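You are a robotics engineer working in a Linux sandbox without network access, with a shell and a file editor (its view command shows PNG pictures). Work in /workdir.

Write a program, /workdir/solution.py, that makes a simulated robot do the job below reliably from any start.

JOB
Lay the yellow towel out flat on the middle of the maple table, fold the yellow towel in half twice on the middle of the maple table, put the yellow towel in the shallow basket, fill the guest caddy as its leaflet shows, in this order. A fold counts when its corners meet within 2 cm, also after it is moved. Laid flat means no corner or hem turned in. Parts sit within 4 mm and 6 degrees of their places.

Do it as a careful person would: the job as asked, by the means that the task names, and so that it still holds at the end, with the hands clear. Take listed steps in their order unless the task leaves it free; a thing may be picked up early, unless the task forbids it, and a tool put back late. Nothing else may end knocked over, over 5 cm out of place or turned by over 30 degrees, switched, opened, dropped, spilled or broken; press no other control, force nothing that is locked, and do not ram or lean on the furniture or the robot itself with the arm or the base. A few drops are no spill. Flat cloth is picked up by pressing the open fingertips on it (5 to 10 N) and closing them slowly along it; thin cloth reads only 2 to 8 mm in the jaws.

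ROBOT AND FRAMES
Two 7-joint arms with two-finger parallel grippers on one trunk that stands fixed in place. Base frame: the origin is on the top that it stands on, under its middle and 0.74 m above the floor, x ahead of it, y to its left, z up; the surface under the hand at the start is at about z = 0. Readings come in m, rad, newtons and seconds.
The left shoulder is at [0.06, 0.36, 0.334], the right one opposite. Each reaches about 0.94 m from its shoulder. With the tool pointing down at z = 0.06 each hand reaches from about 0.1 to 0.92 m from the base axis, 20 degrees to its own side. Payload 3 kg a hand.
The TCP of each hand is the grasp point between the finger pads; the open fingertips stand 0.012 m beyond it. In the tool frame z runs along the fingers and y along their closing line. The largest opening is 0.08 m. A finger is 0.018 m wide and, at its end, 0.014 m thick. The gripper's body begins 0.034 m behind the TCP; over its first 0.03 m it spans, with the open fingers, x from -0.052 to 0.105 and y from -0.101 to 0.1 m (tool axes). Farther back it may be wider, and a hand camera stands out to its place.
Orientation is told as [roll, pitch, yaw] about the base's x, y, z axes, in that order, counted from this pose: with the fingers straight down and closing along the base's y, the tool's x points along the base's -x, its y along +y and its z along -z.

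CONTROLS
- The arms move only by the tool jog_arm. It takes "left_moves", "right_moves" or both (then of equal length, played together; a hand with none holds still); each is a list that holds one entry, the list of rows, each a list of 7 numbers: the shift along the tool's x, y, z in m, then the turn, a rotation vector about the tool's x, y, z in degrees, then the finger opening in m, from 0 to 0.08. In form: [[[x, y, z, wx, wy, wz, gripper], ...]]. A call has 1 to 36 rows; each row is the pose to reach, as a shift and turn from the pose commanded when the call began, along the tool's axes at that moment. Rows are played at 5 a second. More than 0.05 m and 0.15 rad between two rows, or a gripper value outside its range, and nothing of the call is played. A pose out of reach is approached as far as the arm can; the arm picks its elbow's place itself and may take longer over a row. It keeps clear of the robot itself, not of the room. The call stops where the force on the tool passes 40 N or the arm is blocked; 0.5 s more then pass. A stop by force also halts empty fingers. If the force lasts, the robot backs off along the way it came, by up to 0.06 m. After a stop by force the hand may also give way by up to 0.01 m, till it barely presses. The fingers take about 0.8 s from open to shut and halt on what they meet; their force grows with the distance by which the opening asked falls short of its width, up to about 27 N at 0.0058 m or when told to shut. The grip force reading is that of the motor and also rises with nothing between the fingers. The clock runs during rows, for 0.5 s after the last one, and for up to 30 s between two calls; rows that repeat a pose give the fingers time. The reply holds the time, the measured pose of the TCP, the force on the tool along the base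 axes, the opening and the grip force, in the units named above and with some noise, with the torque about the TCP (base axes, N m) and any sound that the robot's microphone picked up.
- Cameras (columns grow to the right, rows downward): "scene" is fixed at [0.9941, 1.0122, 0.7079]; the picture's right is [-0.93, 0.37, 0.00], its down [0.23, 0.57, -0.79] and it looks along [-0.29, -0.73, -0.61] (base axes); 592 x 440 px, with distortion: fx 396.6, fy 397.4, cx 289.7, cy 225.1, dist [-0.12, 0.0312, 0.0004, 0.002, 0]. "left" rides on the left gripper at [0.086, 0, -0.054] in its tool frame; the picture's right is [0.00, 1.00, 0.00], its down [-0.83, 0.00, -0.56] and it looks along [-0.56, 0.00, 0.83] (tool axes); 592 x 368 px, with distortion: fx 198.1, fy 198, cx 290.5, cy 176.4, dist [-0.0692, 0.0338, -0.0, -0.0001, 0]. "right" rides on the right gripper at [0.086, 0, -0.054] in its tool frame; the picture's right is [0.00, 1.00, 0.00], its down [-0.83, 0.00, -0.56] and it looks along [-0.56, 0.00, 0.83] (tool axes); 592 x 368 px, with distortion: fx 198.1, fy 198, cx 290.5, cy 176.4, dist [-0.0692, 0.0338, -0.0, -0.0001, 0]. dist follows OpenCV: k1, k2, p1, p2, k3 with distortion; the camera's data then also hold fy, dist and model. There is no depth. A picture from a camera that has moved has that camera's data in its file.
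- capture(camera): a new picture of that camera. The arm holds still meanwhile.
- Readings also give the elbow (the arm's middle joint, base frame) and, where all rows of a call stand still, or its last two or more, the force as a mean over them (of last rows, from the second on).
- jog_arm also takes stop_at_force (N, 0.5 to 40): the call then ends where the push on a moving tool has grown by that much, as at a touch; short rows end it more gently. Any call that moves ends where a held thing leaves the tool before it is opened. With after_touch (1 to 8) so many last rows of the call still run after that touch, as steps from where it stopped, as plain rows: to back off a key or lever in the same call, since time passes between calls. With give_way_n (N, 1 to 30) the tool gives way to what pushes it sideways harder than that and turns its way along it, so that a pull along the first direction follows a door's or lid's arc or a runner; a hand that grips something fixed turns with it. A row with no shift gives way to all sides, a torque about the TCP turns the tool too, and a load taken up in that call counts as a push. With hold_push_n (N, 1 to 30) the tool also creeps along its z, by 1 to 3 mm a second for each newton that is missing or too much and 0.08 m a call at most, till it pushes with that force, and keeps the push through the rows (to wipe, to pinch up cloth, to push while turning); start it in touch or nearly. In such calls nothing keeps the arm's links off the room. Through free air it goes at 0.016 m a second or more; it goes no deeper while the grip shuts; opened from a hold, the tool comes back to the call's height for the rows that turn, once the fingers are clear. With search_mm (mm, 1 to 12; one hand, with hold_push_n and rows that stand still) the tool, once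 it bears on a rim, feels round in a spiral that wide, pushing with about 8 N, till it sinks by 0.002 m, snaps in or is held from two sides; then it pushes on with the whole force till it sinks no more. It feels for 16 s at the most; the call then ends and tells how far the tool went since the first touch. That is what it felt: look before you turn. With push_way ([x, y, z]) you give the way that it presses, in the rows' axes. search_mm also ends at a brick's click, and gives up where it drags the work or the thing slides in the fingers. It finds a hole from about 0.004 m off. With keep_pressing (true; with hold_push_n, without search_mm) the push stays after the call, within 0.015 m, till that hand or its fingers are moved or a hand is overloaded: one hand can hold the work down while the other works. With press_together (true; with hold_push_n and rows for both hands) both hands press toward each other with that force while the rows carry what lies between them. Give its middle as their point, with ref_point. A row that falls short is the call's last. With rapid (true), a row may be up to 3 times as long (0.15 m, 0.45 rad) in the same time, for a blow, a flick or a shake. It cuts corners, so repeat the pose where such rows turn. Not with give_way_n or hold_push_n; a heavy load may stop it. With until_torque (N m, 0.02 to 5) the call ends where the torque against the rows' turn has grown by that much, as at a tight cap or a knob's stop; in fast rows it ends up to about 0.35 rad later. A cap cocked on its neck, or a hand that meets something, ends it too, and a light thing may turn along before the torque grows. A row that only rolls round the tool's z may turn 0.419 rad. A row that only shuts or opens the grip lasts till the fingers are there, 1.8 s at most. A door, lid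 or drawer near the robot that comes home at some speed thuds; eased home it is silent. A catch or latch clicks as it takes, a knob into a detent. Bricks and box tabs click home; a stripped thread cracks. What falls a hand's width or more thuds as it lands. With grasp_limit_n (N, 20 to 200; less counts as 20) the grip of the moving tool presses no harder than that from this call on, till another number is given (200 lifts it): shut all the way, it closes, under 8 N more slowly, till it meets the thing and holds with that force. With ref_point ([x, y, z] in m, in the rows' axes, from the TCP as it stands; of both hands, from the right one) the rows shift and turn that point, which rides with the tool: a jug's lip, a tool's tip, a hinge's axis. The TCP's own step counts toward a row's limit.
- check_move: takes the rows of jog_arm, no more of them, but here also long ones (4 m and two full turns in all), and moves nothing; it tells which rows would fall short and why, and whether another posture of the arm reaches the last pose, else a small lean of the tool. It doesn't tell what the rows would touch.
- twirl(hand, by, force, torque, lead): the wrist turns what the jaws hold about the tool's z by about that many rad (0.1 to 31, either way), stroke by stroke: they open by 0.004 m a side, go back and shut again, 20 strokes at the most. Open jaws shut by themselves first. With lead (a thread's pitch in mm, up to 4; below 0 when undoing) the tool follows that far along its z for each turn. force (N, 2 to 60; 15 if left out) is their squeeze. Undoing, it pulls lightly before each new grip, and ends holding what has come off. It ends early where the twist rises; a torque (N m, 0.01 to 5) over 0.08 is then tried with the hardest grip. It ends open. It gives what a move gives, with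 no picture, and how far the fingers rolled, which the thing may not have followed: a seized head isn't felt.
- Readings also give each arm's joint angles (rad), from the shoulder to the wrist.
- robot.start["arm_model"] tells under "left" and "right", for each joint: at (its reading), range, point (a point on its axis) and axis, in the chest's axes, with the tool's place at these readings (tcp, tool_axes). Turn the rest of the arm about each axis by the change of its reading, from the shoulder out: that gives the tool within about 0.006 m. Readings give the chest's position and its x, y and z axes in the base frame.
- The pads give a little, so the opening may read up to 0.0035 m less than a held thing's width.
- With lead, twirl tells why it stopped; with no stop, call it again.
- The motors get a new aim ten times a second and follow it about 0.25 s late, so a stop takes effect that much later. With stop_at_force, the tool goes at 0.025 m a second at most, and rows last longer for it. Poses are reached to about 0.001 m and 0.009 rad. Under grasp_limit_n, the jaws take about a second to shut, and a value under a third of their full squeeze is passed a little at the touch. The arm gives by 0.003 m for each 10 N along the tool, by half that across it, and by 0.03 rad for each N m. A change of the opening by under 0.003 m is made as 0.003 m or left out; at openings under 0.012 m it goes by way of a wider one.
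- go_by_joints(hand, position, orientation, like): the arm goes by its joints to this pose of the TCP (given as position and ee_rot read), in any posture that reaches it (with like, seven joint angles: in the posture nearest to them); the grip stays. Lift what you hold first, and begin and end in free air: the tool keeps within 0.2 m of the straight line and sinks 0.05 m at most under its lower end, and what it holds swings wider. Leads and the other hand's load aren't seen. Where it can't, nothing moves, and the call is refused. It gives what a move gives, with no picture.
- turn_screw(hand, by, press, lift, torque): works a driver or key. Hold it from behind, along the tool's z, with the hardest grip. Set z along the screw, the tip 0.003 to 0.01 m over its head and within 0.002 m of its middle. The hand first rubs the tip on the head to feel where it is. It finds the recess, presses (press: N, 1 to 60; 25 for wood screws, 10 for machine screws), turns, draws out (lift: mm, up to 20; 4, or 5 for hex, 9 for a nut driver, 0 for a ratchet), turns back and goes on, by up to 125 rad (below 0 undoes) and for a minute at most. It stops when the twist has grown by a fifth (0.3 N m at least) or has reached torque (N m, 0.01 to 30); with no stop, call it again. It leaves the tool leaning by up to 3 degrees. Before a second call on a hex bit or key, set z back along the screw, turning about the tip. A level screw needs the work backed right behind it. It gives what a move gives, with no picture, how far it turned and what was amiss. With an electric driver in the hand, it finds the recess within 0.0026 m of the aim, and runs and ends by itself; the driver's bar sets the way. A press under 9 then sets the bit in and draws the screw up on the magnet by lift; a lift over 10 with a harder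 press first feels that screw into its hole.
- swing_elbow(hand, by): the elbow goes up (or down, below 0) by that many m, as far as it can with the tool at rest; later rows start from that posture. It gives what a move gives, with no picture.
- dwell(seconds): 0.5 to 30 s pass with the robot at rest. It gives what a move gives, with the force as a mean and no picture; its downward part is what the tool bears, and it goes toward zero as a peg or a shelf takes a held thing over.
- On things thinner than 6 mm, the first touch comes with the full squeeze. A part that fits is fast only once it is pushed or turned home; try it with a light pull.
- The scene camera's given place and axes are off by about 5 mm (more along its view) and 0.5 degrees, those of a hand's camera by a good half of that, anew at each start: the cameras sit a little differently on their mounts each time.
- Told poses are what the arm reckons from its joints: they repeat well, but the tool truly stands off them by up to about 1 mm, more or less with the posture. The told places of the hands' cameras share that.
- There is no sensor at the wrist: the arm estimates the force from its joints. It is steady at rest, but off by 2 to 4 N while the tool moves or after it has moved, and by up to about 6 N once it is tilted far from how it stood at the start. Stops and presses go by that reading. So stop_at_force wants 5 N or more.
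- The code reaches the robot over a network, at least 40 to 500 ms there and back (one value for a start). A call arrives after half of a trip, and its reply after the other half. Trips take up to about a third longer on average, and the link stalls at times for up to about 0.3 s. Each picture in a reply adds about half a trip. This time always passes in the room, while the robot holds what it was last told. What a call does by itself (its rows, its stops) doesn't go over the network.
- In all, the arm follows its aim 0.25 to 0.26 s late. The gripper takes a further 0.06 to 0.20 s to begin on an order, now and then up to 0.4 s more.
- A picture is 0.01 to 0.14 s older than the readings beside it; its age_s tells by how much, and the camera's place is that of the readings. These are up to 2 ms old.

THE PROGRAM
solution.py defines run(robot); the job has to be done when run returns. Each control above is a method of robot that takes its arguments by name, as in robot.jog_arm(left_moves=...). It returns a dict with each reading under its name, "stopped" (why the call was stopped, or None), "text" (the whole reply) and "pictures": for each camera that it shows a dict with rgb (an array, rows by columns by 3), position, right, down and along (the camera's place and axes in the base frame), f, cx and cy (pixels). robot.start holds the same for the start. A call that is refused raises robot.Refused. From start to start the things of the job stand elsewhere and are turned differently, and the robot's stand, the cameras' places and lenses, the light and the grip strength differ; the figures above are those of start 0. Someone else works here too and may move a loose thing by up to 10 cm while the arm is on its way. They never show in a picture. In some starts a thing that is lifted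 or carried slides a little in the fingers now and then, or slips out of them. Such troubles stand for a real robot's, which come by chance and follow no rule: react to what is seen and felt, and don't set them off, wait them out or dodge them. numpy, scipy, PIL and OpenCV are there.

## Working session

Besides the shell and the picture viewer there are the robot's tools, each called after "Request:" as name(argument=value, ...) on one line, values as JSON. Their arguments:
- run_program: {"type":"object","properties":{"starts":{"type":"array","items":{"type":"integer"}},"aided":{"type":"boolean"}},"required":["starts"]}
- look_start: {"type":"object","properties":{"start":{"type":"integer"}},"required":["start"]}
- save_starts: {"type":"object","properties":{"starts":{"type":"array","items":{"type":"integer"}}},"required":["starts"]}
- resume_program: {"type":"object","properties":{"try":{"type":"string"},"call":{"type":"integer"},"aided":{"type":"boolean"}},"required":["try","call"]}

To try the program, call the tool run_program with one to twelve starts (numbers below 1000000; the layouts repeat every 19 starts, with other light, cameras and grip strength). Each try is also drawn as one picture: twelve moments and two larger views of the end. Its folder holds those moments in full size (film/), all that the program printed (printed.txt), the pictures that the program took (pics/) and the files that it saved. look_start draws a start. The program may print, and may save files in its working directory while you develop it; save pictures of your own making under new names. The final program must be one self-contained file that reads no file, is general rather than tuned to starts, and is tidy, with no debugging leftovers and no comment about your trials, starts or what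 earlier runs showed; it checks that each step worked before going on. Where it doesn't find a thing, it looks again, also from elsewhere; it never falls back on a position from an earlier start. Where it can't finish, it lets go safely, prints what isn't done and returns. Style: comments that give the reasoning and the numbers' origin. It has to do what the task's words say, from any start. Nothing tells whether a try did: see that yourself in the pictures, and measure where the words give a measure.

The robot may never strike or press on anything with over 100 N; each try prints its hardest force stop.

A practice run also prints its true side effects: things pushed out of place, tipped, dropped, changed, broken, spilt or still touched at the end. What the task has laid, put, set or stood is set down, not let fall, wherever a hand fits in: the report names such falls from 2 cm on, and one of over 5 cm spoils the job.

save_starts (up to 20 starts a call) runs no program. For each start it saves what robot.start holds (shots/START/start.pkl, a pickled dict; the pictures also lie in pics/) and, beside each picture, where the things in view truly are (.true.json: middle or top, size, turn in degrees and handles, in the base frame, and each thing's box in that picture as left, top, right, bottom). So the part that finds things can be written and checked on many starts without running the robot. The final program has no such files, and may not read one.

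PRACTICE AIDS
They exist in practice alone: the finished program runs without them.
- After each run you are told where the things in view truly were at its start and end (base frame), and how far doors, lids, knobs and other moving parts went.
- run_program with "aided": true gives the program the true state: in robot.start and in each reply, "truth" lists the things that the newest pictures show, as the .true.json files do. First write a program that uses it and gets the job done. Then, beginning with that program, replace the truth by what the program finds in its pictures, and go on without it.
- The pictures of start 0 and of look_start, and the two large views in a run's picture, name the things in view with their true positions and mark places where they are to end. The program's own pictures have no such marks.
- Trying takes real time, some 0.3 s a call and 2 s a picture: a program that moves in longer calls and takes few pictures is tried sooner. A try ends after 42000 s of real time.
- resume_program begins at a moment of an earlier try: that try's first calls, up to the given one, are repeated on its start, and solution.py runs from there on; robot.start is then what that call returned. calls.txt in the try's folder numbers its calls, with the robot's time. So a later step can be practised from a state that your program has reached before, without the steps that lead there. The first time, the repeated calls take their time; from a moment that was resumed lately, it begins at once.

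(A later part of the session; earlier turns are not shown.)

```bash
cd /workdir; for s in 1102 1103 1104 1105 1106 1107 1108 1109 1111 1113 1117 1118; do echo "== $s"; grep "^S \|^smooth\|^check \|^END" runs/074_start$s/log.txt | cut -c1-170; done
```

```text
== 1102
check 1 [2.4,9.1] 9.917 [0.592,0.246] 89.75 ledge False
check 2 [-0.1,4.4] 5.18 [0.621,0.184] 89.64 ledge 51
check 4 [-0.5,5.1] 11.73 [0.645,0.148] 91.51 ledge 10
check 4 [-0.442,-0.159] 11.07 [0.644,0.147] 91.61 ledge 10
S start out  -8   0   0 -12 | along   0  -2   2  11 | z   3   8  13  19 | gap 18 | in 268 161 tcp 302.8 w 40.3 46.5 open 0.28 t=324
S pinch out  -7   0   0 -14 | along   0  -2   2  10 | z   3   9  14  22 | gap 19 | in  94  64 tcp 25.6 w 17.4 18.9 open 0.17 t=339
S hang  out -23  -3   3  10 | along   7  -2   2  11 | z  52  58  63  85 | gap 33 | in  91  22 tcp 143.7 w 16.7 16.1 open 0.10 t=341
S down  out  -2   0   0 -17 | along   3  -1   1   9 | z  11  17  23  33 | gap 19 | in  94  71 tcp 39.8 w 16.4 16.4 open 0.17 t=347
S open  out  -4   0   0 -13 | along   3  -1   1   7 | z  11  16  22  28 | gap 15 | in  95  99 tcp 116.0 w 79.7 80.0 open 0.22 t=352
smooth [5.1,-27.4] 15.64 [4.3,4.0] ledge 16
S pat   out  -4   0   0 -15 | along   3  -1   1   7 | z  11  16  22  29 | gap 16 | in  99  66 tcp 119.7 w 80.0 45.9 open 0.23 t=404
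smooth [4.2,-23.1] 12.79 [3.2,3.3] ledge 17
S pat   out  -4   0   0 -14 | along   3  -1   1   6 | z  11  16  22  29 | gap 15 | in 100  67 tcp 115.2 w 80.0 45.9 open 0.24 t=420
smooth [3.7,-18.9] 14.37 [3.0,4.0] ledge 17
END t=429/892  [[608,468,11],[605,463,16],[607,463,22],[608,478,29]] 0.24 GAP4 15
== 1103
check 1 [4.8,13.5] 13.44 [0.599,0.294] 89.54 ledge False
check 2 [-2.7,5.5] 6.737 [0.627,0.273] 89.33 ledge 1
check 4 [-2.7,5.5] 9.235 [0.651,0.238] 91.09 ledge 14
check 4 [0.11,0.02] 8.882 [0.651,0.238] 91.22 ledge 13
S start out -13  -4   4 -16 | along   3   0   0  10 | z   3   7  11  22 | gap 22 | in 291 161 tcp 302.3 w 40.0 46.5 open 0.27 t=339
S pinch out -12  -3   3 -13 | along   1  -1   1   4 | z   3   8  14  25 | gap 16 | in  92  64 tcp 27.2 w 15.8 16.7 open 0.16 t=352
S hang  out -21  -6   6  18 | along  -2  -2   2  10 | z  51  57  62  90 | gap 41 | in  91  21 tcp 143.0 w 15.8 16.4 open 0.10 t=353
S down  out  -4  -1   1 -19 | along   1  -3   3  13 | z  11  16  21  29 | gap 24 | in  90  72 tcp 39.4 w 15.5 16.1 open 0.17 t=359
S open  out  -4  -1   1 -17 | along   2  -2   2  12 | z  11  16  21  30 | gap 22 | in  90 105 tcp 116.8 w 80.0 80.0 open 0.25 t=363
smooth [7.9,-19.4] 10.1 [0.8,-5.8] ledge 19
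S pat   out  -4  -1   1 -17 | along   2  -2   2  12 | z  11  16  21  30 | gap 22 | in  97  80 tcp 117.1 w 80.0 45.9 open 0.26 t=407
smooth [7.4,-11.0] 8.898 [0.8,-8.1] ledge 18
S pat   out  -4  -1   1 -17 | along   2  -2   2  12 | z  11  16  21  30 | gap 22 | in  96  88 tcp 116.8 w 80.0 45.9 open 0.26 t=422
smooth [7.1,-10.0] 8.48 [0.6,-8.6] ledge 18
END t=430/882  [[429,595,11],[434,597,16],[430,600,21],[416,585,30]] 0.26 GAP4 22
== 1104
== 1105
check 1 [5.2,12.1] 12.17 [0.592,0.216] 88.3 ledge False
check 2 [-0.9,5.0] 5.665 [0.62,0.188] 89.69 ledge 1
check 4 [1.1,4.1] 9.915 [0.643,0.153] 92.06 ledge 7
check 4 [-0.309,0.018] 10.19 [0.644,0.153] 92.18 ledge 7
S start out -11  -1   1 -10 | along  -1  -1   1  10 | z   3   8  13  21 | gap 15 | in 284 162 tcp 302.7 w 40.3 46.5 open 0.28 t=342
S pinch out -10   0   0 -12 | along  -2  -1   1   9 | z   3   9  14  22 | gap 16 | in  95  65 tcp 25.1 w 17.5 19.2 open 0.17 t=358
S hang  out -17  -2   2  13 | along   3  -1   1   7 | z  53  58  64  86 | gap 30 | in  94  23 tcp 144.2 w 17.1 16.4 open 0.11 t=361
S down  out  -3   0   0 -19 | along  -1  -2   2  10 | z  11  17  22  31 | gap 22 | in  98  72 tcp 38.1 w 16.8 16.4 open 0.18 t=367
S open  out  -3   0   0 -16 | along  -1  -2   2   9 | z  11  17  22  30 | gap 20 | in  98 104 tcp 115.7 w 80.1 79.4 open 0.25 t=374
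smooth [5.1,-11.0] 9.759 [10.3,3.2] ledge 18
S pat   out  -4   0   0 -16 | along  -1  -2   2   9 | z  11  17  22  30 | gap 20 | in  97  86 tcp 116.2 w 79.4 45.5 open 0.26 t=428
smooth [5.3,-11.6] 9.414 [10.6,3.9] ledge 18
S pat   out  -3   0   0 -16 | along  -2  -2   2  10 | z  11  17  22  30 | gap 20 | in  97  85 tcp 115.4 w 79.4 45.5 open 0.26 t=447
smooth [4.4,-11.7] 8.877 [10.9,4.3] ledge 17
END t=457/950  [[422,580,11],[422,583,17],[418,582,22],[413,565,30]] 0.26 GAP4 20
== 1106
check 1 [0.6,7.2] 9.469 [0.591,0.256] 90.13 ledge False
check 2 [0.8,4.5] 5.599 [0.617,0.217] 88.88 ledge 2
check 4 [-1.4,8.0] 13.64 [0.645,0.182] 90.14 ledge 14
check 4 [-0.105,0.07] 13.51 [0.645,0.182] 90.27 ledge 14
S start out -15  -3   3 -14 | along   8   1  -1  11 | z   3   6  11  18 | gap 20 | in 284 155 tcp 302.3 w 39.6 46.2 open 0.29 t=487
S pinch out -15  -3   3 -16 | along   7   0   0   9 | z   3  10  16  20 | gap 21 | in  92  65 tcp 24.9 w 16.3 15.2 open 0.17 t=504
S hang  out -14  -3   3  22 | along  -2   0   0   8 | z  58  59  64  91 | gap 38 | in  92  17 tcp 144.3 w 15.9 15.2 open 0.10 t=507
S down  out -11  -1   1 -17 | along   1   1  -1   8 | z  11  16  23  27 | gap 20 | in  97  72 tcp 37.8 w 15.5 14.4 open 0.18 t=514
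S open  out -11  -1   1 -16 | along   0   2  -2   8 | z  11  16  21  27 | gap 19 | in  96 101 tcp 116.3 w 79.5 79.5 open 0.23 t=521
smooth [9.6,-30.6] 15.65 [4.4,1.0] ledge 18
S pat   out -10  -1   1 -17 | along   0   1  -1   8 | z  11  16  22  29 | gap 20 | in  97  67 tcp 115.7 w 79.9 45.5 open 0.25 t=577
smooth [8.3,-19.1] 14.41 [4.8,4.2] ledge 18
S pat   out -10  -1   1 -18 | along   0   2  -2   7 | z  11  16  22  30 | gap 21 | in 100  76 tcp 116.2 w 79.9 45.5 open 0.26 t=597
smooth [7.5,-14.3] 13.54 [4.9,5.5] ledge 19
smooth [7.6,-14.2] 12.75 [5.3,6.0] ledge 19
S pat   out -11  -1   1 -18 | along   0   1  -1   7 | z  11  16  22  30 | gap 21 | in 101  79 tcp 116.5 w 79.9 45.5 open 0.26 t=636
smooth [6.6,-13.5] 12.88 [5.4,6.1] ledge 19
S pat   out -11  -1   1 -18 | along   0   1  -1   7 | z  11  16  22  30 | gap 21 | in 100  79 tcp 115.7 w 79.9 45.5 open 0.26 t=657
smooth [6.3,-13.0] 12.55 [5.6,6.6] ledge 19
END t=669/1351  [[618,509,30],[605,493,22],[608,494,16],[609,504,11]] 0.26 GAP4 21
== 1107
check 1 [-3.1,5.8] 18.81 [0.579,0.324] 87.53 ledge False
check 1 [-3.0,5.9] 18.48 [0.579,0.324] 87.64 ledge False
check 1 [-3.3,6.0] 18.56 [0.579,0.324] 87.5 ledge False
END t=424/824  [[696,118,3],[705,528,8],[436,506,4],[432,139,3]] 0.95 
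== 1108
== 1109
check 1 [-0.4,7.2] 9.28 [0.589,0.286] 90.81 ledge False
check 2 [2.0,5.5] 4.825 [0.622,0.217] 89.86 ledge 1
check 4 [0.3,4.0] 11.11 [0.65,0.184] 88.13 ledge 10
check 4 [0.115,0.622] 10.91 [0.65,0.184] 88.28 ledge 9
S start out -12   0   0 -10 | along   4  -2   2  12 | z   3   3   8  20 | gap 17 | in 275 153 tcp 302.5 w 39.7 45.8 open 0.28 t=335
S pinch out -12   0   0 -11 | along   2  -2   2  11 | z   3   4   9  21 | gap 17 | in  94  64 tcp 25.9 w 16.2 18.6 open 0.18 t=348
S hang  out -12  -3   3  14 | along  -1  -1   1   7 | z  53  59  66  88 | gap 27 | in  96  24 tcp 143.8 w 16.2 15.2 open 0.10 t=350
S down  out  -5   0   0 -19 | along  -1  -1   1  10 | z  11  16  22  32 | gap 22 | in  97  70 tcp 38.8 w 15.8 15.4 open 0.17 t=355
S open  out  -4   0   0 -17 | along  -1  -1   1  10 | z  11  16  22  30 | gap 20 | in  98 103 tcp 116.3 w 80.0 79.8 open 0.25 t=360
smooth [8.2,-9.4] 12.04 [7.4,0.8] ledge 19
S pat   out  -4   0   0 -18 | along  -1  -1   1  11 | z  11  16  22  31 | gap 22 | in  96  90 tcp 118.1 w 79.7 45.9 open 0.26 t=412
smooth [8.1,-10.4] 11.86 [7.2,1.3] ledge 20
S pat   out  -4   0   0 -18 | along  -1  -1   1  11 | z  11  16  22  31 | gap 22 | in  95  89 tcp 117.5 w 79.7 45.9 open 0.26 t=427
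smooth [7.9,-10.0] 11.56 [7.6,1.9] ledge 20
smooth [8.0,-10.3] 11.35 [7.5,2.2] ledge 20
S pat   out  -4   0   0 -18 | along  -1  -1   1  11 | z  11  16  22  31 | gap 22 | in  97  90 tcp 116.0 w 79.7 45.9 open 0.26 t=453
smooth [7.8,-10.4] 11.46 [7.8,2.2] ledge 20
S pat   out  -4   0   0 -18 | along  -1  -1   1  12 | z  11  16  22  31 | gap 22 | in  96  89 tcp 115.9 w 79.7 45.9 open 0.26 t=468
smooth [7.7,-9.7] 11.29 [7.7,2.4] ledge 20
END t=477/1036  [[376,486,11],[376,490,16],[374,490,22],[365,471,31]] 0.26 GAP4 22
== 1111
check 1 [0.7,7.2] 16.77 [0.59,0.319] 89.88 ledge False
check 2 [1.3,7.4] 4.445 [0.624,0.278] 90.29 ledge 1
check 4 [-0.5,4.0] 8.31 [0.653,0.242] 91.02 ledge 1
check 4 [0.215,-0.45] 8.232 [0.653,0.242] 91.48 ledge 2
S start out -18  -1   1   0 | along   6   0   0   4 | z   3   5  10  16 | gap 20 | in 280 162 tcp 303.0 w 40.0 46.5 open 0.27 t=505
S pinch out -17  -1   1  -2 | along   4   0   0   1 | z   3   7  12  19 | gap 18 | in  96  62 tcp 27.7 w 16.6 18.6 open 0.17 t=518
S hang  out -20  -3   3   5 | along   7  -1   1   3 | z  68  58  65  78 | gap 25 | in  92  25 tcp 143.8 w 15.8 18.3 open 0.12 t=521
S down  out -19   1  -1  -9 | along   4   0   0   3 | z  11  13  20  27 | gap 20 | in  97  67 tcp 41.8 w 15.6 17.7 open 0.16 t=526
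S open  out -17   0   0  -3 | along   4   0   0   2 | z  11  12  19  26 | gap 18 | in  96  94 tcp 117.6 w 80.0 80.0 open 0.22 t=532
smooth [4.8,-25.9] 13.17 [-1.4,-4.2] ledge 3
S pat   out -19   0   0  -5 | along   5   0   0   3 | z  11  12  18  25 | gap 20 | in 100  68 tcp 118.6 w 79.6 45.6 open 0.23 t=580
smooth [4.4,-22.1] 10.8 [-1.0,-2.8] ledge 3
S pat   out -18   0   0  -5 | along   5   0   0   3 | z  11  12  18  25 | gap 18 | in 100  69 tcp 115.9 w 79.6 45.6 open 0.23 t=596
smooth [4.6,-21.6] 10.6 [-1.3,-3.2] ledge 3
END t=605/1323  [[427,620,11],[434,637,12],[434,637,18],[430,632,25]] 0.23 GAP4 18
== 1113
check 1 [4.9,10.0] 10.62 [0.593,0.291] 89.81 ledge False
check 2 [-1.8,2.6] 6.273 [0.622,0.276] 89.98 ledge 0
check 4 [-0.1,3.9] 12.62 [0.643,0.24] 90.66 ledge 11
check 4 [0.102,0.113] 12.51 [0.643,0.24] 91.06 ledge 11
S start out -11  -1   1 -13 | along   4  -1   1  11 | z   4   5  10  21 | gap 18 | in 293 157 tcp 302.5 w 40.0 45.6 open 0.27 t=304
S pinch out -12   0   0 -12 | along   3  -1   1   6 | z   3   5  10  20 | gap 14 | in  94  64 tcp 27.2 w 16.7 18.8 open 0.17 t=318
S hang  out -21  -4   4  24 | along   8  -2   2  11 | z  65  59  64  89 | gap 45 | in  91  11 tcp 143.6 w 16.4 17.6 open 0.11 t=320
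S down  out -16  -1   1 -17 | along   6  -1   1  11 | z  12  13  18  29 | gap 21 | in  94  71 tcp 41.3 w 16.2 17.5 open 0.17 t=326
S open  out -15  -1   1 -16 | along   5  -1   1   9 | z  12  13  18  29 | gap 19 | in  94 101 tcp 116.7 w 79.7 79.9 open 0.23 t=330
smooth [5.5,-19.8] 11.7 [3.9,-1.5] ledge 17
S pat   out -14  -1   1 -15 | along   5  -2   2   9 | z  12  13  18  30 | gap 18 | in  95  76 tcp 116.8 w 79.9 46.1 open 0.28 t=378
smooth [4.3,-0.4] 13.57 [3.7,-8.1] ledge 18
END t=388/842  [[380,677,12],[387,690,13],[384,692,18],[376,676,30]] 0.28 GAP4 18
== 1117
check 1 [-2.7,4.5] 9.799 [0.583,-0.088] 90.32 ledge False
check 2 [-0.0,4.3] 7.906 [0.617,-0.12] 90.04 ledge 3
check 4 [2.8,4.0] 12.91 [0.64,-0.15] 91.25 ledge 4
check 4 [-0.07,-0.019] 13.12 [0.64,-0.149] 91.29 ledge 5
S start out -14   0   0  -6 | along   5  -1   1   8 | z   3   7  12  21 | gap 15 | in -30 153 tcp 303.5 w 40.6 46.1 open 0.27 t=343
S pinch out -11   0   0 -10 | along   3  -1   1   5 | z   5  11  17  33 | gap 12 | in  96  61 tcp 25.1 w 18.8 16.8 open 0.16 t=359
S hang  out  -9  -3   3  16 | along  -2   0   0   9 | z  61  60  64  85 | gap 27 | in  97  13 tcp 144.1 w 18.6 16.5 open 0.10 t=362
S down  out -15  -1   1 -14 | along  -5   0   0   8 | z  11  15  20  31 | gap 17 | in  98  71 tcp 38.0 w 17.7 16.5 open 0.17 t=368
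S open  out -14   0   0 -13 | along  -4  -1   1   9 | z  11  14  20  29 | gap 16 | in  95 103 tcp 115.5 w 79.5 79.8 open 0.25 t=374
smooth [0.5,-10.4] 16.38 [-6.0,8.1] ledge 16
S pat   out -14  -1   1 -14 | along  -6   0   0   8 | z  11  14  20  29 | gap 17 | in  97  75 tcp 115.4 w 80.0 45.8 open 0.27 t=426
smooth [-0.7,-5.0] 13.23 [-5.7,12.2] ledge 16
END t=436/927  [[408,121,14],[414,134,11],[400,135,29],[407,120,20]] 0.27 GAP4 17
== 1118
check 1 [1.7,12.4] 13.07 [0.597,0.3] 89.33 ledge False
check 2 [-1.5,7.4] 6.688 [0.626,0.281] 90.57 ledge 1
check 4 [-0.9,5.1] 9.903 [0.653,0.244] 89.75 ledge 9
check 4 [-0.342,-0.059] 9.907 [0.653,0.244] 90.04 ledge 7
S start out -17   0   0 -10 | along   7   0   0  10 | z   3   4  10  21 | gap 19 | in 290 161 tcp 302.6 w 39.8 45.9 open 0.27 t=351
S pinch out -18   0   0 -10 | along   4   0   0   7 | z   3   6  12  23 | gap 19 | in  95  67 tcp 26.0 w 18.0 16.7 open 0.17 t=366
S hang  out  -9  -3   3  18 | along   7  -1   1   6 | z  69  55  62  88 | gap 27 | in  94  23 tcp 144.0 w 17.9 15.6 open 0.11 t=369
S down  out -25  -1   1 -17 | along   6   1  -1   7 | z  11  12  18  29 | gap 27 | in  99  72 tcp 38.8 w 17.7 15.5 open 0.18 t=375
S open  out -25  -1   1 -15 | along   7   0   0   8 | z  11  11  16  29 | gap 28 | in  99 103 tcp 117.2 w 79.6 79.6 open 0.26 t=381
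smooth [3.5,0.9] 21.75 [1.8,6.9] ledge 17
END t=429/916  [[610,481,12],[595,463,11],[593,461,17],[608,473,29]] 0.26 GAP4 26
```

```bash
cd /workdir && cat dev/t24.py; python3 dev/t24.py 074 2>/dev/null; python3 dev/t24.py 073 2>/dev/null
```

```text
import glob,re,sys,numpy as np
from scipy import optimize
np.set_printoptions(linewidth=200,suppress=True)
# corners from bottom to top, relative to the mean of the inner two: (out from crease 2, along out from crease 1)
T,B=[],[]; quiet=len(sys.argv)>2
I=lambda a:' '.join('%3d'%round(x) for x in a)
for f in sorted(glob.glob('/workdir/runs/%s_*/log.txt'%sys.argv[1])):
    L=[l for l in open(f) if 'merit' not in l]; name=f.split('/')[3][9:]; last=None
    for i,l in enumerate(L):
        if l.startswith('check') and '[[' in L[i-1]:
            C=np.array(eval(re.search(r'\[\[.*\]\]',L[i-1]).group()),float); w=l.split(); lay=int(w[1]); mid=np.array(eval(w[4]))*1000; ang=float(w[5])
            if last is not None and lay==last[0] and np.abs(C-last[1]).max()<3: continue
            last=lay,C; chk='%s f%.0f'%(np.round(eval(w[2])).astype(int),float(w[3]))
            u=np.array([np.cos(np.radians(ang)),np.sin(np.radians(ang))]); v=np.array([-u[1],u[0]])
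            if lay==4:
                o=np.argsort(C[:,2]); t,h=o[3],o[2]
                if (t-h)%2==0: h=o[1]
                C=C[[(h+2)%4,(t+2)%4,h,t]]; m=C[:,:2].mean(0)-mid; u*=np.sign(m@u); v*=np.sign(m@v); D=C[:,:2]-C[1:3,:2].mean(0)
                d=np.linalg.norm(C[:,None,:2]-C[:,:2],axis=-1); b=C[:,2].min()>8
                if d.max()<35: (B if b else T).append(np.c_[D@v,D@u])
                if not quiet: print(name,'    B' if b else '  4  ','out',I(D@v),' along',I(D@u),' gap %.0f'%d.max(),chk)
            elif lay==2 and not quiet: print(name,'2',L[i-1].split('GAP2')[-1].strip()[:30],chk)
T,B=np.array(T),np.array(B)
for n,X in(('table',T),('basket',B)): print(n,len(X),'mean out',I(X.mean(0)[:,0]),'along',I(X.mean(0)[:,1]),'sd out',I(X.std(0)[:,0]),'along',I(X.std(0)[:,1]))
def gaps(X,p):
    a,s,b,d=p; k=136/208
    Y=X+np.array([[s,-a-k*s],[0,0],[0,0],[-s,-a+k*s]])+np.array([[b,d],[b,d],[0,0],[0,0]])
    return np.linalg.norm(Y[:,:,None]-Y[:,None],axis=-1).max(axis=(1,2))
for mask in([1,0,0,0],[1,1,0,0],[1,0,1,0],[1,1,1,1]):
    r=optimize.minimize(lambda p:np.mean(gaps(B,p*mask)**4)+np.mean(gaps(T,p*mask)**4),np.ones(4)*3,method='Powell').x*mask
    print('a,s,b,d',I(r),'T',I(gaps(T,r)),'B',I(gaps(B,r)))
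for r in([6,5,2,4],[6,5,4,6],[7,4,4,6],[8,4,4,6],[7,4,4,4]): print(r,'T',I(gaps(T,r)),'B',I(gaps(B,r)))
1102 2 [0,4] [4,4] [0 4] f5
1102   4   out  -8   0   0 -12  along   0  -2   2  11  gap 18 [0 5] f12
1103 2 [1,3] [2,4] [-3  6] f7
1103   4   out -13  -4   4 -16  along   3   0   0  10  gap 22 [-3  6] f9
1105 2 [-1,4] [4,4] [-1  5] f6
1105   4   out -11  -1   1 -10  along  -1  -1   1  10  gap 15 [1 4] f10
1106 2 [6,7] [4,5] [1 4] f6
1106   4   out -15  -3   3 -14  along   8   1  -1  11  gap 20 [-1  8] f14
1109 2 [3,1] [0,-1] [2 6] f5
1109   4   out -12   0   0 -10  along   4  -2   2  12  gap 17 [0 4] f11
1111 2 [2,3] [2,0] [1 7] f4
1111   4   out -18  -1   1   0  along   6   0   0   4  gap 20 [0 4] f8
1113 2 [-1,4] [2,3] [-2  3] f6
1113   4   out -11  -1   1 -13  along   4  -1   1  11  gap 18 [0 4] f13
1117 2 [2,-2] [1,0] [0 4] f8
1117   4   out -14   0   0  -6  along   5  -1   1   8  gap 15 [3 4] f13
1118 2 [1,1] [3,1] [-2  7] f7
1118   4   out -18   0   0 -11  along   7   0   0  10  gap 19 [-1  5] f10
table 9 mean out -13  -1   1 -10 along   4  -1   1  10 sd out   3   1   1   5 along   3   1   1   2
1001 2 [7,1] [3,0] [-1  6] f6
1001   4   out -16  -4   4   1  along   7   1  -1   5  gap 21 [-1  2] f7
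1002 2 [3,0] [9,2] [0 5] f5
1002   4   out -16  -2   2  -6  along   4   0   0  12  gap 18 [0 4] f8
1003 2 [2,0] [7,-1] [1 5] f6
1003   4   out -13  -3   3   2  along  -1   0   0   7  gap 16 [2 4] f9
1005 2 [1,4] [3,4] [2 4] f10
1005 2 [1,3] [4,6] [-3  2] f7
1005   4   out -12  -2   2  -6  along   1   1  -1   1  gap 14 [2 6] f9
1006 2 [0,-3] [5,-1] [0 6] f6
1006 2 [0,-1] [6,-3] [-4  2] f6
1006   4   out -18  -2   2  -3  along   2  -1   1   6  gap 20 [3 6] f7
1007 2 [7,-1] [5,-1] [0 6] f5
1007   4   out -16   0   0   1  along   6   0   0   8  gap 18 [0 3] f7
1007 2 [8,-2] [2,-3] [1 4] f5
1007   4   out -18  -2   2  -1  along   7   0   0   8  gap 21 [0 2] f7
1008 2 [6,0] [3,-2] [-1  6] f5
1008   4   out -14  -2   2  -3  along   4  -1   1   9  gap 16 [0 3] f7
1009 2 [2,3] [4,1] [-1  5] f5
1009 2 [4,1] [4,2] [-5  2] f7
1009   4   out -20  -1   1  -5  along   5  -3   3   9  gap 21 [3 5] f8
1011 2 [5,0] [4,-2] [-1  5] f6
1011   4   out -12  -8   8   7  along   5   1  -1   6  gap 21 [-2  4] f8
1012 2 [4,-2] [1,0] [-3  5] f7
1012   4   out -15  -3   3  -3  along   3  -1   1   7  gap 18 [0 4] f7
1013 2 [9,2] [3,2] [1 5] f6
1013   4   out -13  -3   3  -1  along   4   1  -1   6  gap 16 [-1  3] f7
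1018 2 [3,-2] [4,-1] [2 5] f5
1018 2 [3,-1] [5,-3] [-2  3] f5
1018   4   out -28   0   0  -2  along  11  -1   1   8  gap 30 [1 2] f6
table 13 mean out -16  -3   3  -1 along   5   0   0   7 sd out   4   2   2   3 along   3   1   1   2
```

```bash
cd /workdir && for r in 070 071 072; do python3 dev/t24.py $r 2>/dev/null | grep "  4  \|^table"; done; diff dev/src_073/5_towel.py src/5_towel.py | head -120
```

```text
700   4   out -14  -3   3   1  along   5   0   0   6  gap 18 [1 0] f7
701   4   out -14  -3   3   0  along   4   1  -1   8  gap 18 [1 2] f8
705   4   out -20  -1   1  -6  along   3   1  -1   7  gap 22 [2 6] f9
706   4   out -25  -2   2  -4  along  13   2  -2   5  gap 31 [1 3] f8
708   4   out -15  -3   3  -5  along   7   2  -2   8  gap 20 [0 4] f8
709   4   out -10  -1   1   2  along   2  -1   1   4  gap 12 [-1  1] f9
718   4   out -15  -3   3  -5  along   3   1  -1   6  gap 18 [1 6] f9
table 7 mean out -16  -2   2  -2 along   5   1  -1   6 sd out   5   1   1   3 along   4   1   1   1
800   4   out -16  -1   1  -9  along   5   1  -1   9  gap 19 [-2  4] f8
801   4   out -16  -3   3  -7  along   5   1  -1   8  gap 19 [-1  4] f9
802   4   out -16 -39  39 -11  along 100  -4   4 102  gap 111 [ 8 33] f38
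802   4   out -16  -4   4  -7  along   4   1  -1   7  gap 20 [-1  3] f8
803   4   out -20  -4   4 -13  along   9   1  -1  12  gap 25 [-2  7] f11
805   4   out -18  -1   1 -10  along   7   2  -2   6  gap 21 [0 4] f10
806   4   out -17  -1   1  -8  along   6   0   0   9  gap 18 [-2  4] f8
807   4   out -18  -2   2  -4  along   7   3  -3   5  gap 22 [1 2] f9
808   4   out -18  -1   1 -12  along   7   1  -1  10  gap 22 [0 5] f11
809   4   out -16   0   0 -14  along   2   1  -1   6  gap 17 [-2  3] f9
810   4   out -13  -3   3  -7  along   1   1  -1   7  gap 15 [-1  4] f8
811   4   out -17  -1   1 -11  along   4   0   0   9  gap 18 [-1  4] f9
table 11 mean out -17  -2   2  -9 along   5   1  -1   8 sd out   2   1   1   3 along   2   1   1   2
903   4   out -17   0   0   2  along   4   0   0   3  gap 19 [-2  2] f8
904   4   out  51  47 -47 -46  along -73 -74  74  82  gap 183 [13 57] f62
905   4   out -15   1  -1 -11  along   5   0   0   9  gap 17 [-1  4] f9
907   4   out -18  -1   1   1  along   4   0   0   4  gap 19 [0 1] f8
908   4   out -16  -2   2  -2  along   6   0   0   8  gap 20 [2 4] f9
909   4   out  51  45 -45 -40  along -69 -74  74  73  gap 173 [ 7 58] f66
909   4   out -13  -2   2 -10  along   5  -1   1  14  gap 17 [0 5] f12
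910   4   out -11  -7   7   8  along   3   0   0   2  gap 19 [-2  2] f7
911   4   out -24   0   0   1  along  11   1  -1   5  gap 27 [-2  3] f8
table 7 mean out -16  -2   2  -2 along   5   0   0   7 sd out   4   2   2   6 along   2   1   1   4
basket 2 mean out -15  -3   3  -3 along   7  -1   1   3 sd out   5   4   4  11 along   2   1   1   9
a,s,b,d   8   0   4   0 T  17  16  17  15  15  15  24 B  21  18
67,68c67,69
<     def pinch(self, poses, kind):
<         """Presses the open fingertips on the cloth and closes them along it."""
---
>     def pinch(self, poses, kind, ahead=(0, 0)):
>         """Presses the open fingertips on the cloth and closes them along it.  If a way ahead
>         is given, the hands draw back so that their rear fingers stay where they are."""
77,78c78,80
<             if not robot.play({h: [Pose(robot.point(h), robot.axes(h), grip) for grip in grips] for h in poses},
<                               hold_push_n=kind.push):
---
>             backs = [at(ahead, 0) * min(opening - grip, max(opening - 0.02, 0)) / 2 for grip in grips]
>             if not robot.play({h: [Pose(robot.point(h) - back, robot.axes(h), grip) for back, grip in zip(backs, grips)]
>                                for h in poses}, hold_push_n=kind.push):
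87,88c89
<         """Opening under pressure undoes a pinch.  If a way ahead is given, the hands follow
<         it so that their rear fingers stay where they are."""
---
>         """Opening under pressure, with the same way ahead, undoes a pinch."""
158,161c159,163
<         """The towel's rectangle and its flaw.  In views from opposite sides the errors of
<         the camera's mounting and of the assumed height cancel."""
<         boxes, flaws = zip(*(fit_cloth(self.look(xy, z, yaw - turn)[1]) for turn in (0, 180)))
<         return Box(*(np.mean(values, axis=0) for values in zip(*boxes))), np.mean(flaws)
---
>         """The towel's rectangle, its flaw and the pictures.  In views from opposite sides the
>         errors of the camera's mounting and of the assumed height cancel."""
>         pictures, outlines = zip(*(self.look(xy, z, yaw - turn) for turn in (0, 180)))
>         boxes, flaws = zip(*map(fit_cloth, outlines))
>         return Box(*(np.mean(values, axis=0) for values in zip(*boxes))), np.mean(flaws), pictures
274c276
<         self.together(self.abreast(yaws, self.y_wide, span, [(x - 0.3, 0.26), (x - 0.2, 0.18), (x - 0.09, 0.08), (x - 0.05, 0.03)]),
---
>         self.together(self.abreast(yaws, self.y_wide, span, [(x - 0.32, 0.26), (x - 0.22, 0.18), (x - 0.11, 0.08), (x - 0.075, 0.03)]),
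312c314,316
<             path = [(x - 0.32, 0.3), (x - 0.29, 0.26), (x - 0.06, 0.04), (x - 0.03, 0.025)]
---
>             # A whole hem spans 0.31.  With less, a flap may fall ahead and must not pass the edge.
>             end = x - (0.06 if span > 0.295 else 0.1)
>             path = [(x - 0.33, 0.3), (x - 0.31, 0.26), (end - 0.03, 0.04), (end, 0.025)]
346,349c350,355
<         box, flaw = self.measure(self.box.middle, layers * LAYER - 0.003)
<         note('check', layers, (box.half - self.box.half) * 2000, flaw * 1000, box.middle, box.angle)  #DBG
<         flaws, sizes = {1: (0.018, 0.009), 2: (0.016, 0.005), 4: (0.013, 0.0045)}[layers]
<         if flaw > flaws or not (np.abs(box.half - self.box.half) < sizes).all():
---
>         z = layers * LAYER - 0.003
>         box, flaw, pictures = self.measure(self.box.middle, z)
>         note('check', layers, (box.half - self.box.half) * 2000, flaw * 1000, box.middle, box.angle, 'ledge', layers > 1 and ledge(pictures, box, 0, z) * 1000)  #DBG
>         flaws, sizes = {1: (0.018, 0.009), 2: (0.017, 0.005), 4: (0.015, 0.0045)}[layers]
>         if (flaw > flaws or not (np.abs(box.half - self.box.half) < sizes).all()
>                 or layers == 4 and ledge(pictures, box, 0, z) > 0.0185):
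364,365c370,374
<         angle = nearest(box.angle + 90, 90 - 90 * side, 180)
<         line, high, y = box.middle, length + 0.028, self.y_fold + span / 2
---
>         # The bend at the fingers draws the lowest layer in by about its thickness.  So the half
>         # that ends below gets 3 mm more, and the first fold is set 5 mm askew towards the side
>         # that the second will take to the bottom.
>         angle = nearest(box.angle + 90, 90 - 90 * side, 180) - (0.7 * side if layers == 1 else 0)
>         line, high, y = box.middle + 0.003 * way(angle - 90), length + 0.028, self.y_fold + span / 2
402c411,412
<         self.pinch(back_to_back(line, kind.z, span, box.angle, lean), kind)
---
>         # A finger that moved on the loose side would drag the top layer in.
>         self.pinch(back_to_back(line, kind.z, span, box.angle, lean), kind, way(box.angle + 90))
410c420
<         self.together(over((0.15, 0.15), (0.11, 0.12)), step=0.03)
---
>         self.together(over((0.16, 0.15), (0.12, 0.12)), step=0.03)
419,433c429,436
<     def smooth(self):
<         """Pats down the pleat that the pinch has left, until the towel is as wide as before."""
<         robot = self.robot
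<         for pats in range(3):
<             box, _ = self.measure(self.room.basket.middle, BASKET_FLOOR + 4 * LAYER - 0.003, 25)
<             note('smooth', (box.half - self.box.half) * 2000, _ * 1000, (box.middle - self.room.basket.middle) * 1000)  #DBG
<             if box.half[1] > self.box.half[1] - 0.003 or pats == 2:
<                 return box
<             aim = nearest(box.angle + 90, self.room.basket.angle + self.crease, 180)
<             spot = box.middle + (box.half[1] - 0.045) * way(aim)
<             robot.travel({LEFT: Pose(at(spot, 0.1), pointing(nearest(aim, robot.mid_yaw(LEFT, spot), 180)), WIDE)})
<             robot.go(LEFT, Pose(at(spot, 0.06)))
<             robot.go(LEFT, Pose(at(spot, 0.036)), step=0.005, stop_at_force=8)
<             self.lift([LEFT], 0.08)
<             stack(self, 'pat  ', aim)  #DBG
---
>     def pat(self, box, aim):
>         """Presses down the pleat that the pinch has left beside the crease."""
>         robot, spot = self.robot, box.middle + (box.half[1] - 0.045) * way(aim)
>         robot.travel({LEFT: Pose(at(spot, 0.1), pointing(nearest(aim, robot.mid_yaw(LEFT, spot), 180)), WIDE)})
>         robot.go(LEFT, Pose(at(spot, 0.06)))
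>         robot.go(LEFT, Pose(at(spot, 0.036)), step=0.005, stop_at_force=8)
>         self.lift([LEFT], 0.08)
>         stack(self, 'pat  ', aim)  #DBG
435a439,441
>         """The towel must have its old length, and no layer may stick out.  What is left of the
>         pleat may take 35 mm of its width; that does not move the corners."""
>         basket, z = self.room.find_basket_again(), BASKET_FLOOR + 4 * LAYER - 0.003
437,438c443,451
<         box = self.smooth()
<         if np.abs(box.half - self.box.half).max() > 0.006:
---
>         for pats in range(3):
>             box, flaw, pictures = self.measure(basket.middle, z, 25)
>             aim = nearest(box.angle + 90, basket.angle + self.crease, 180)
>             longer, wider = 2 * (box.half - self.box.half)
>             note('smooth', (box.half - self.box.half) * 2000, flaw * 1000, (box.middle - basket.middle) * 1000, 'ledge', ledge(pictures, box, aim + 180, z) * 1000)  #DBG
>             if wider > -0.008 or pats == 2:
>                 break
>             self.pat(box, aim)
>         if abs(longer) > 0.014 or not -0.035 < wider < 0.014 or ledge(pictures, box, aim + 180, z) > 0.0185:
440c453
<         if self.room.find_basket_again().gap(box.corners()).max() > -0.008:
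---
>         if basket.gap(box.corners()).max() > -0.008:
```

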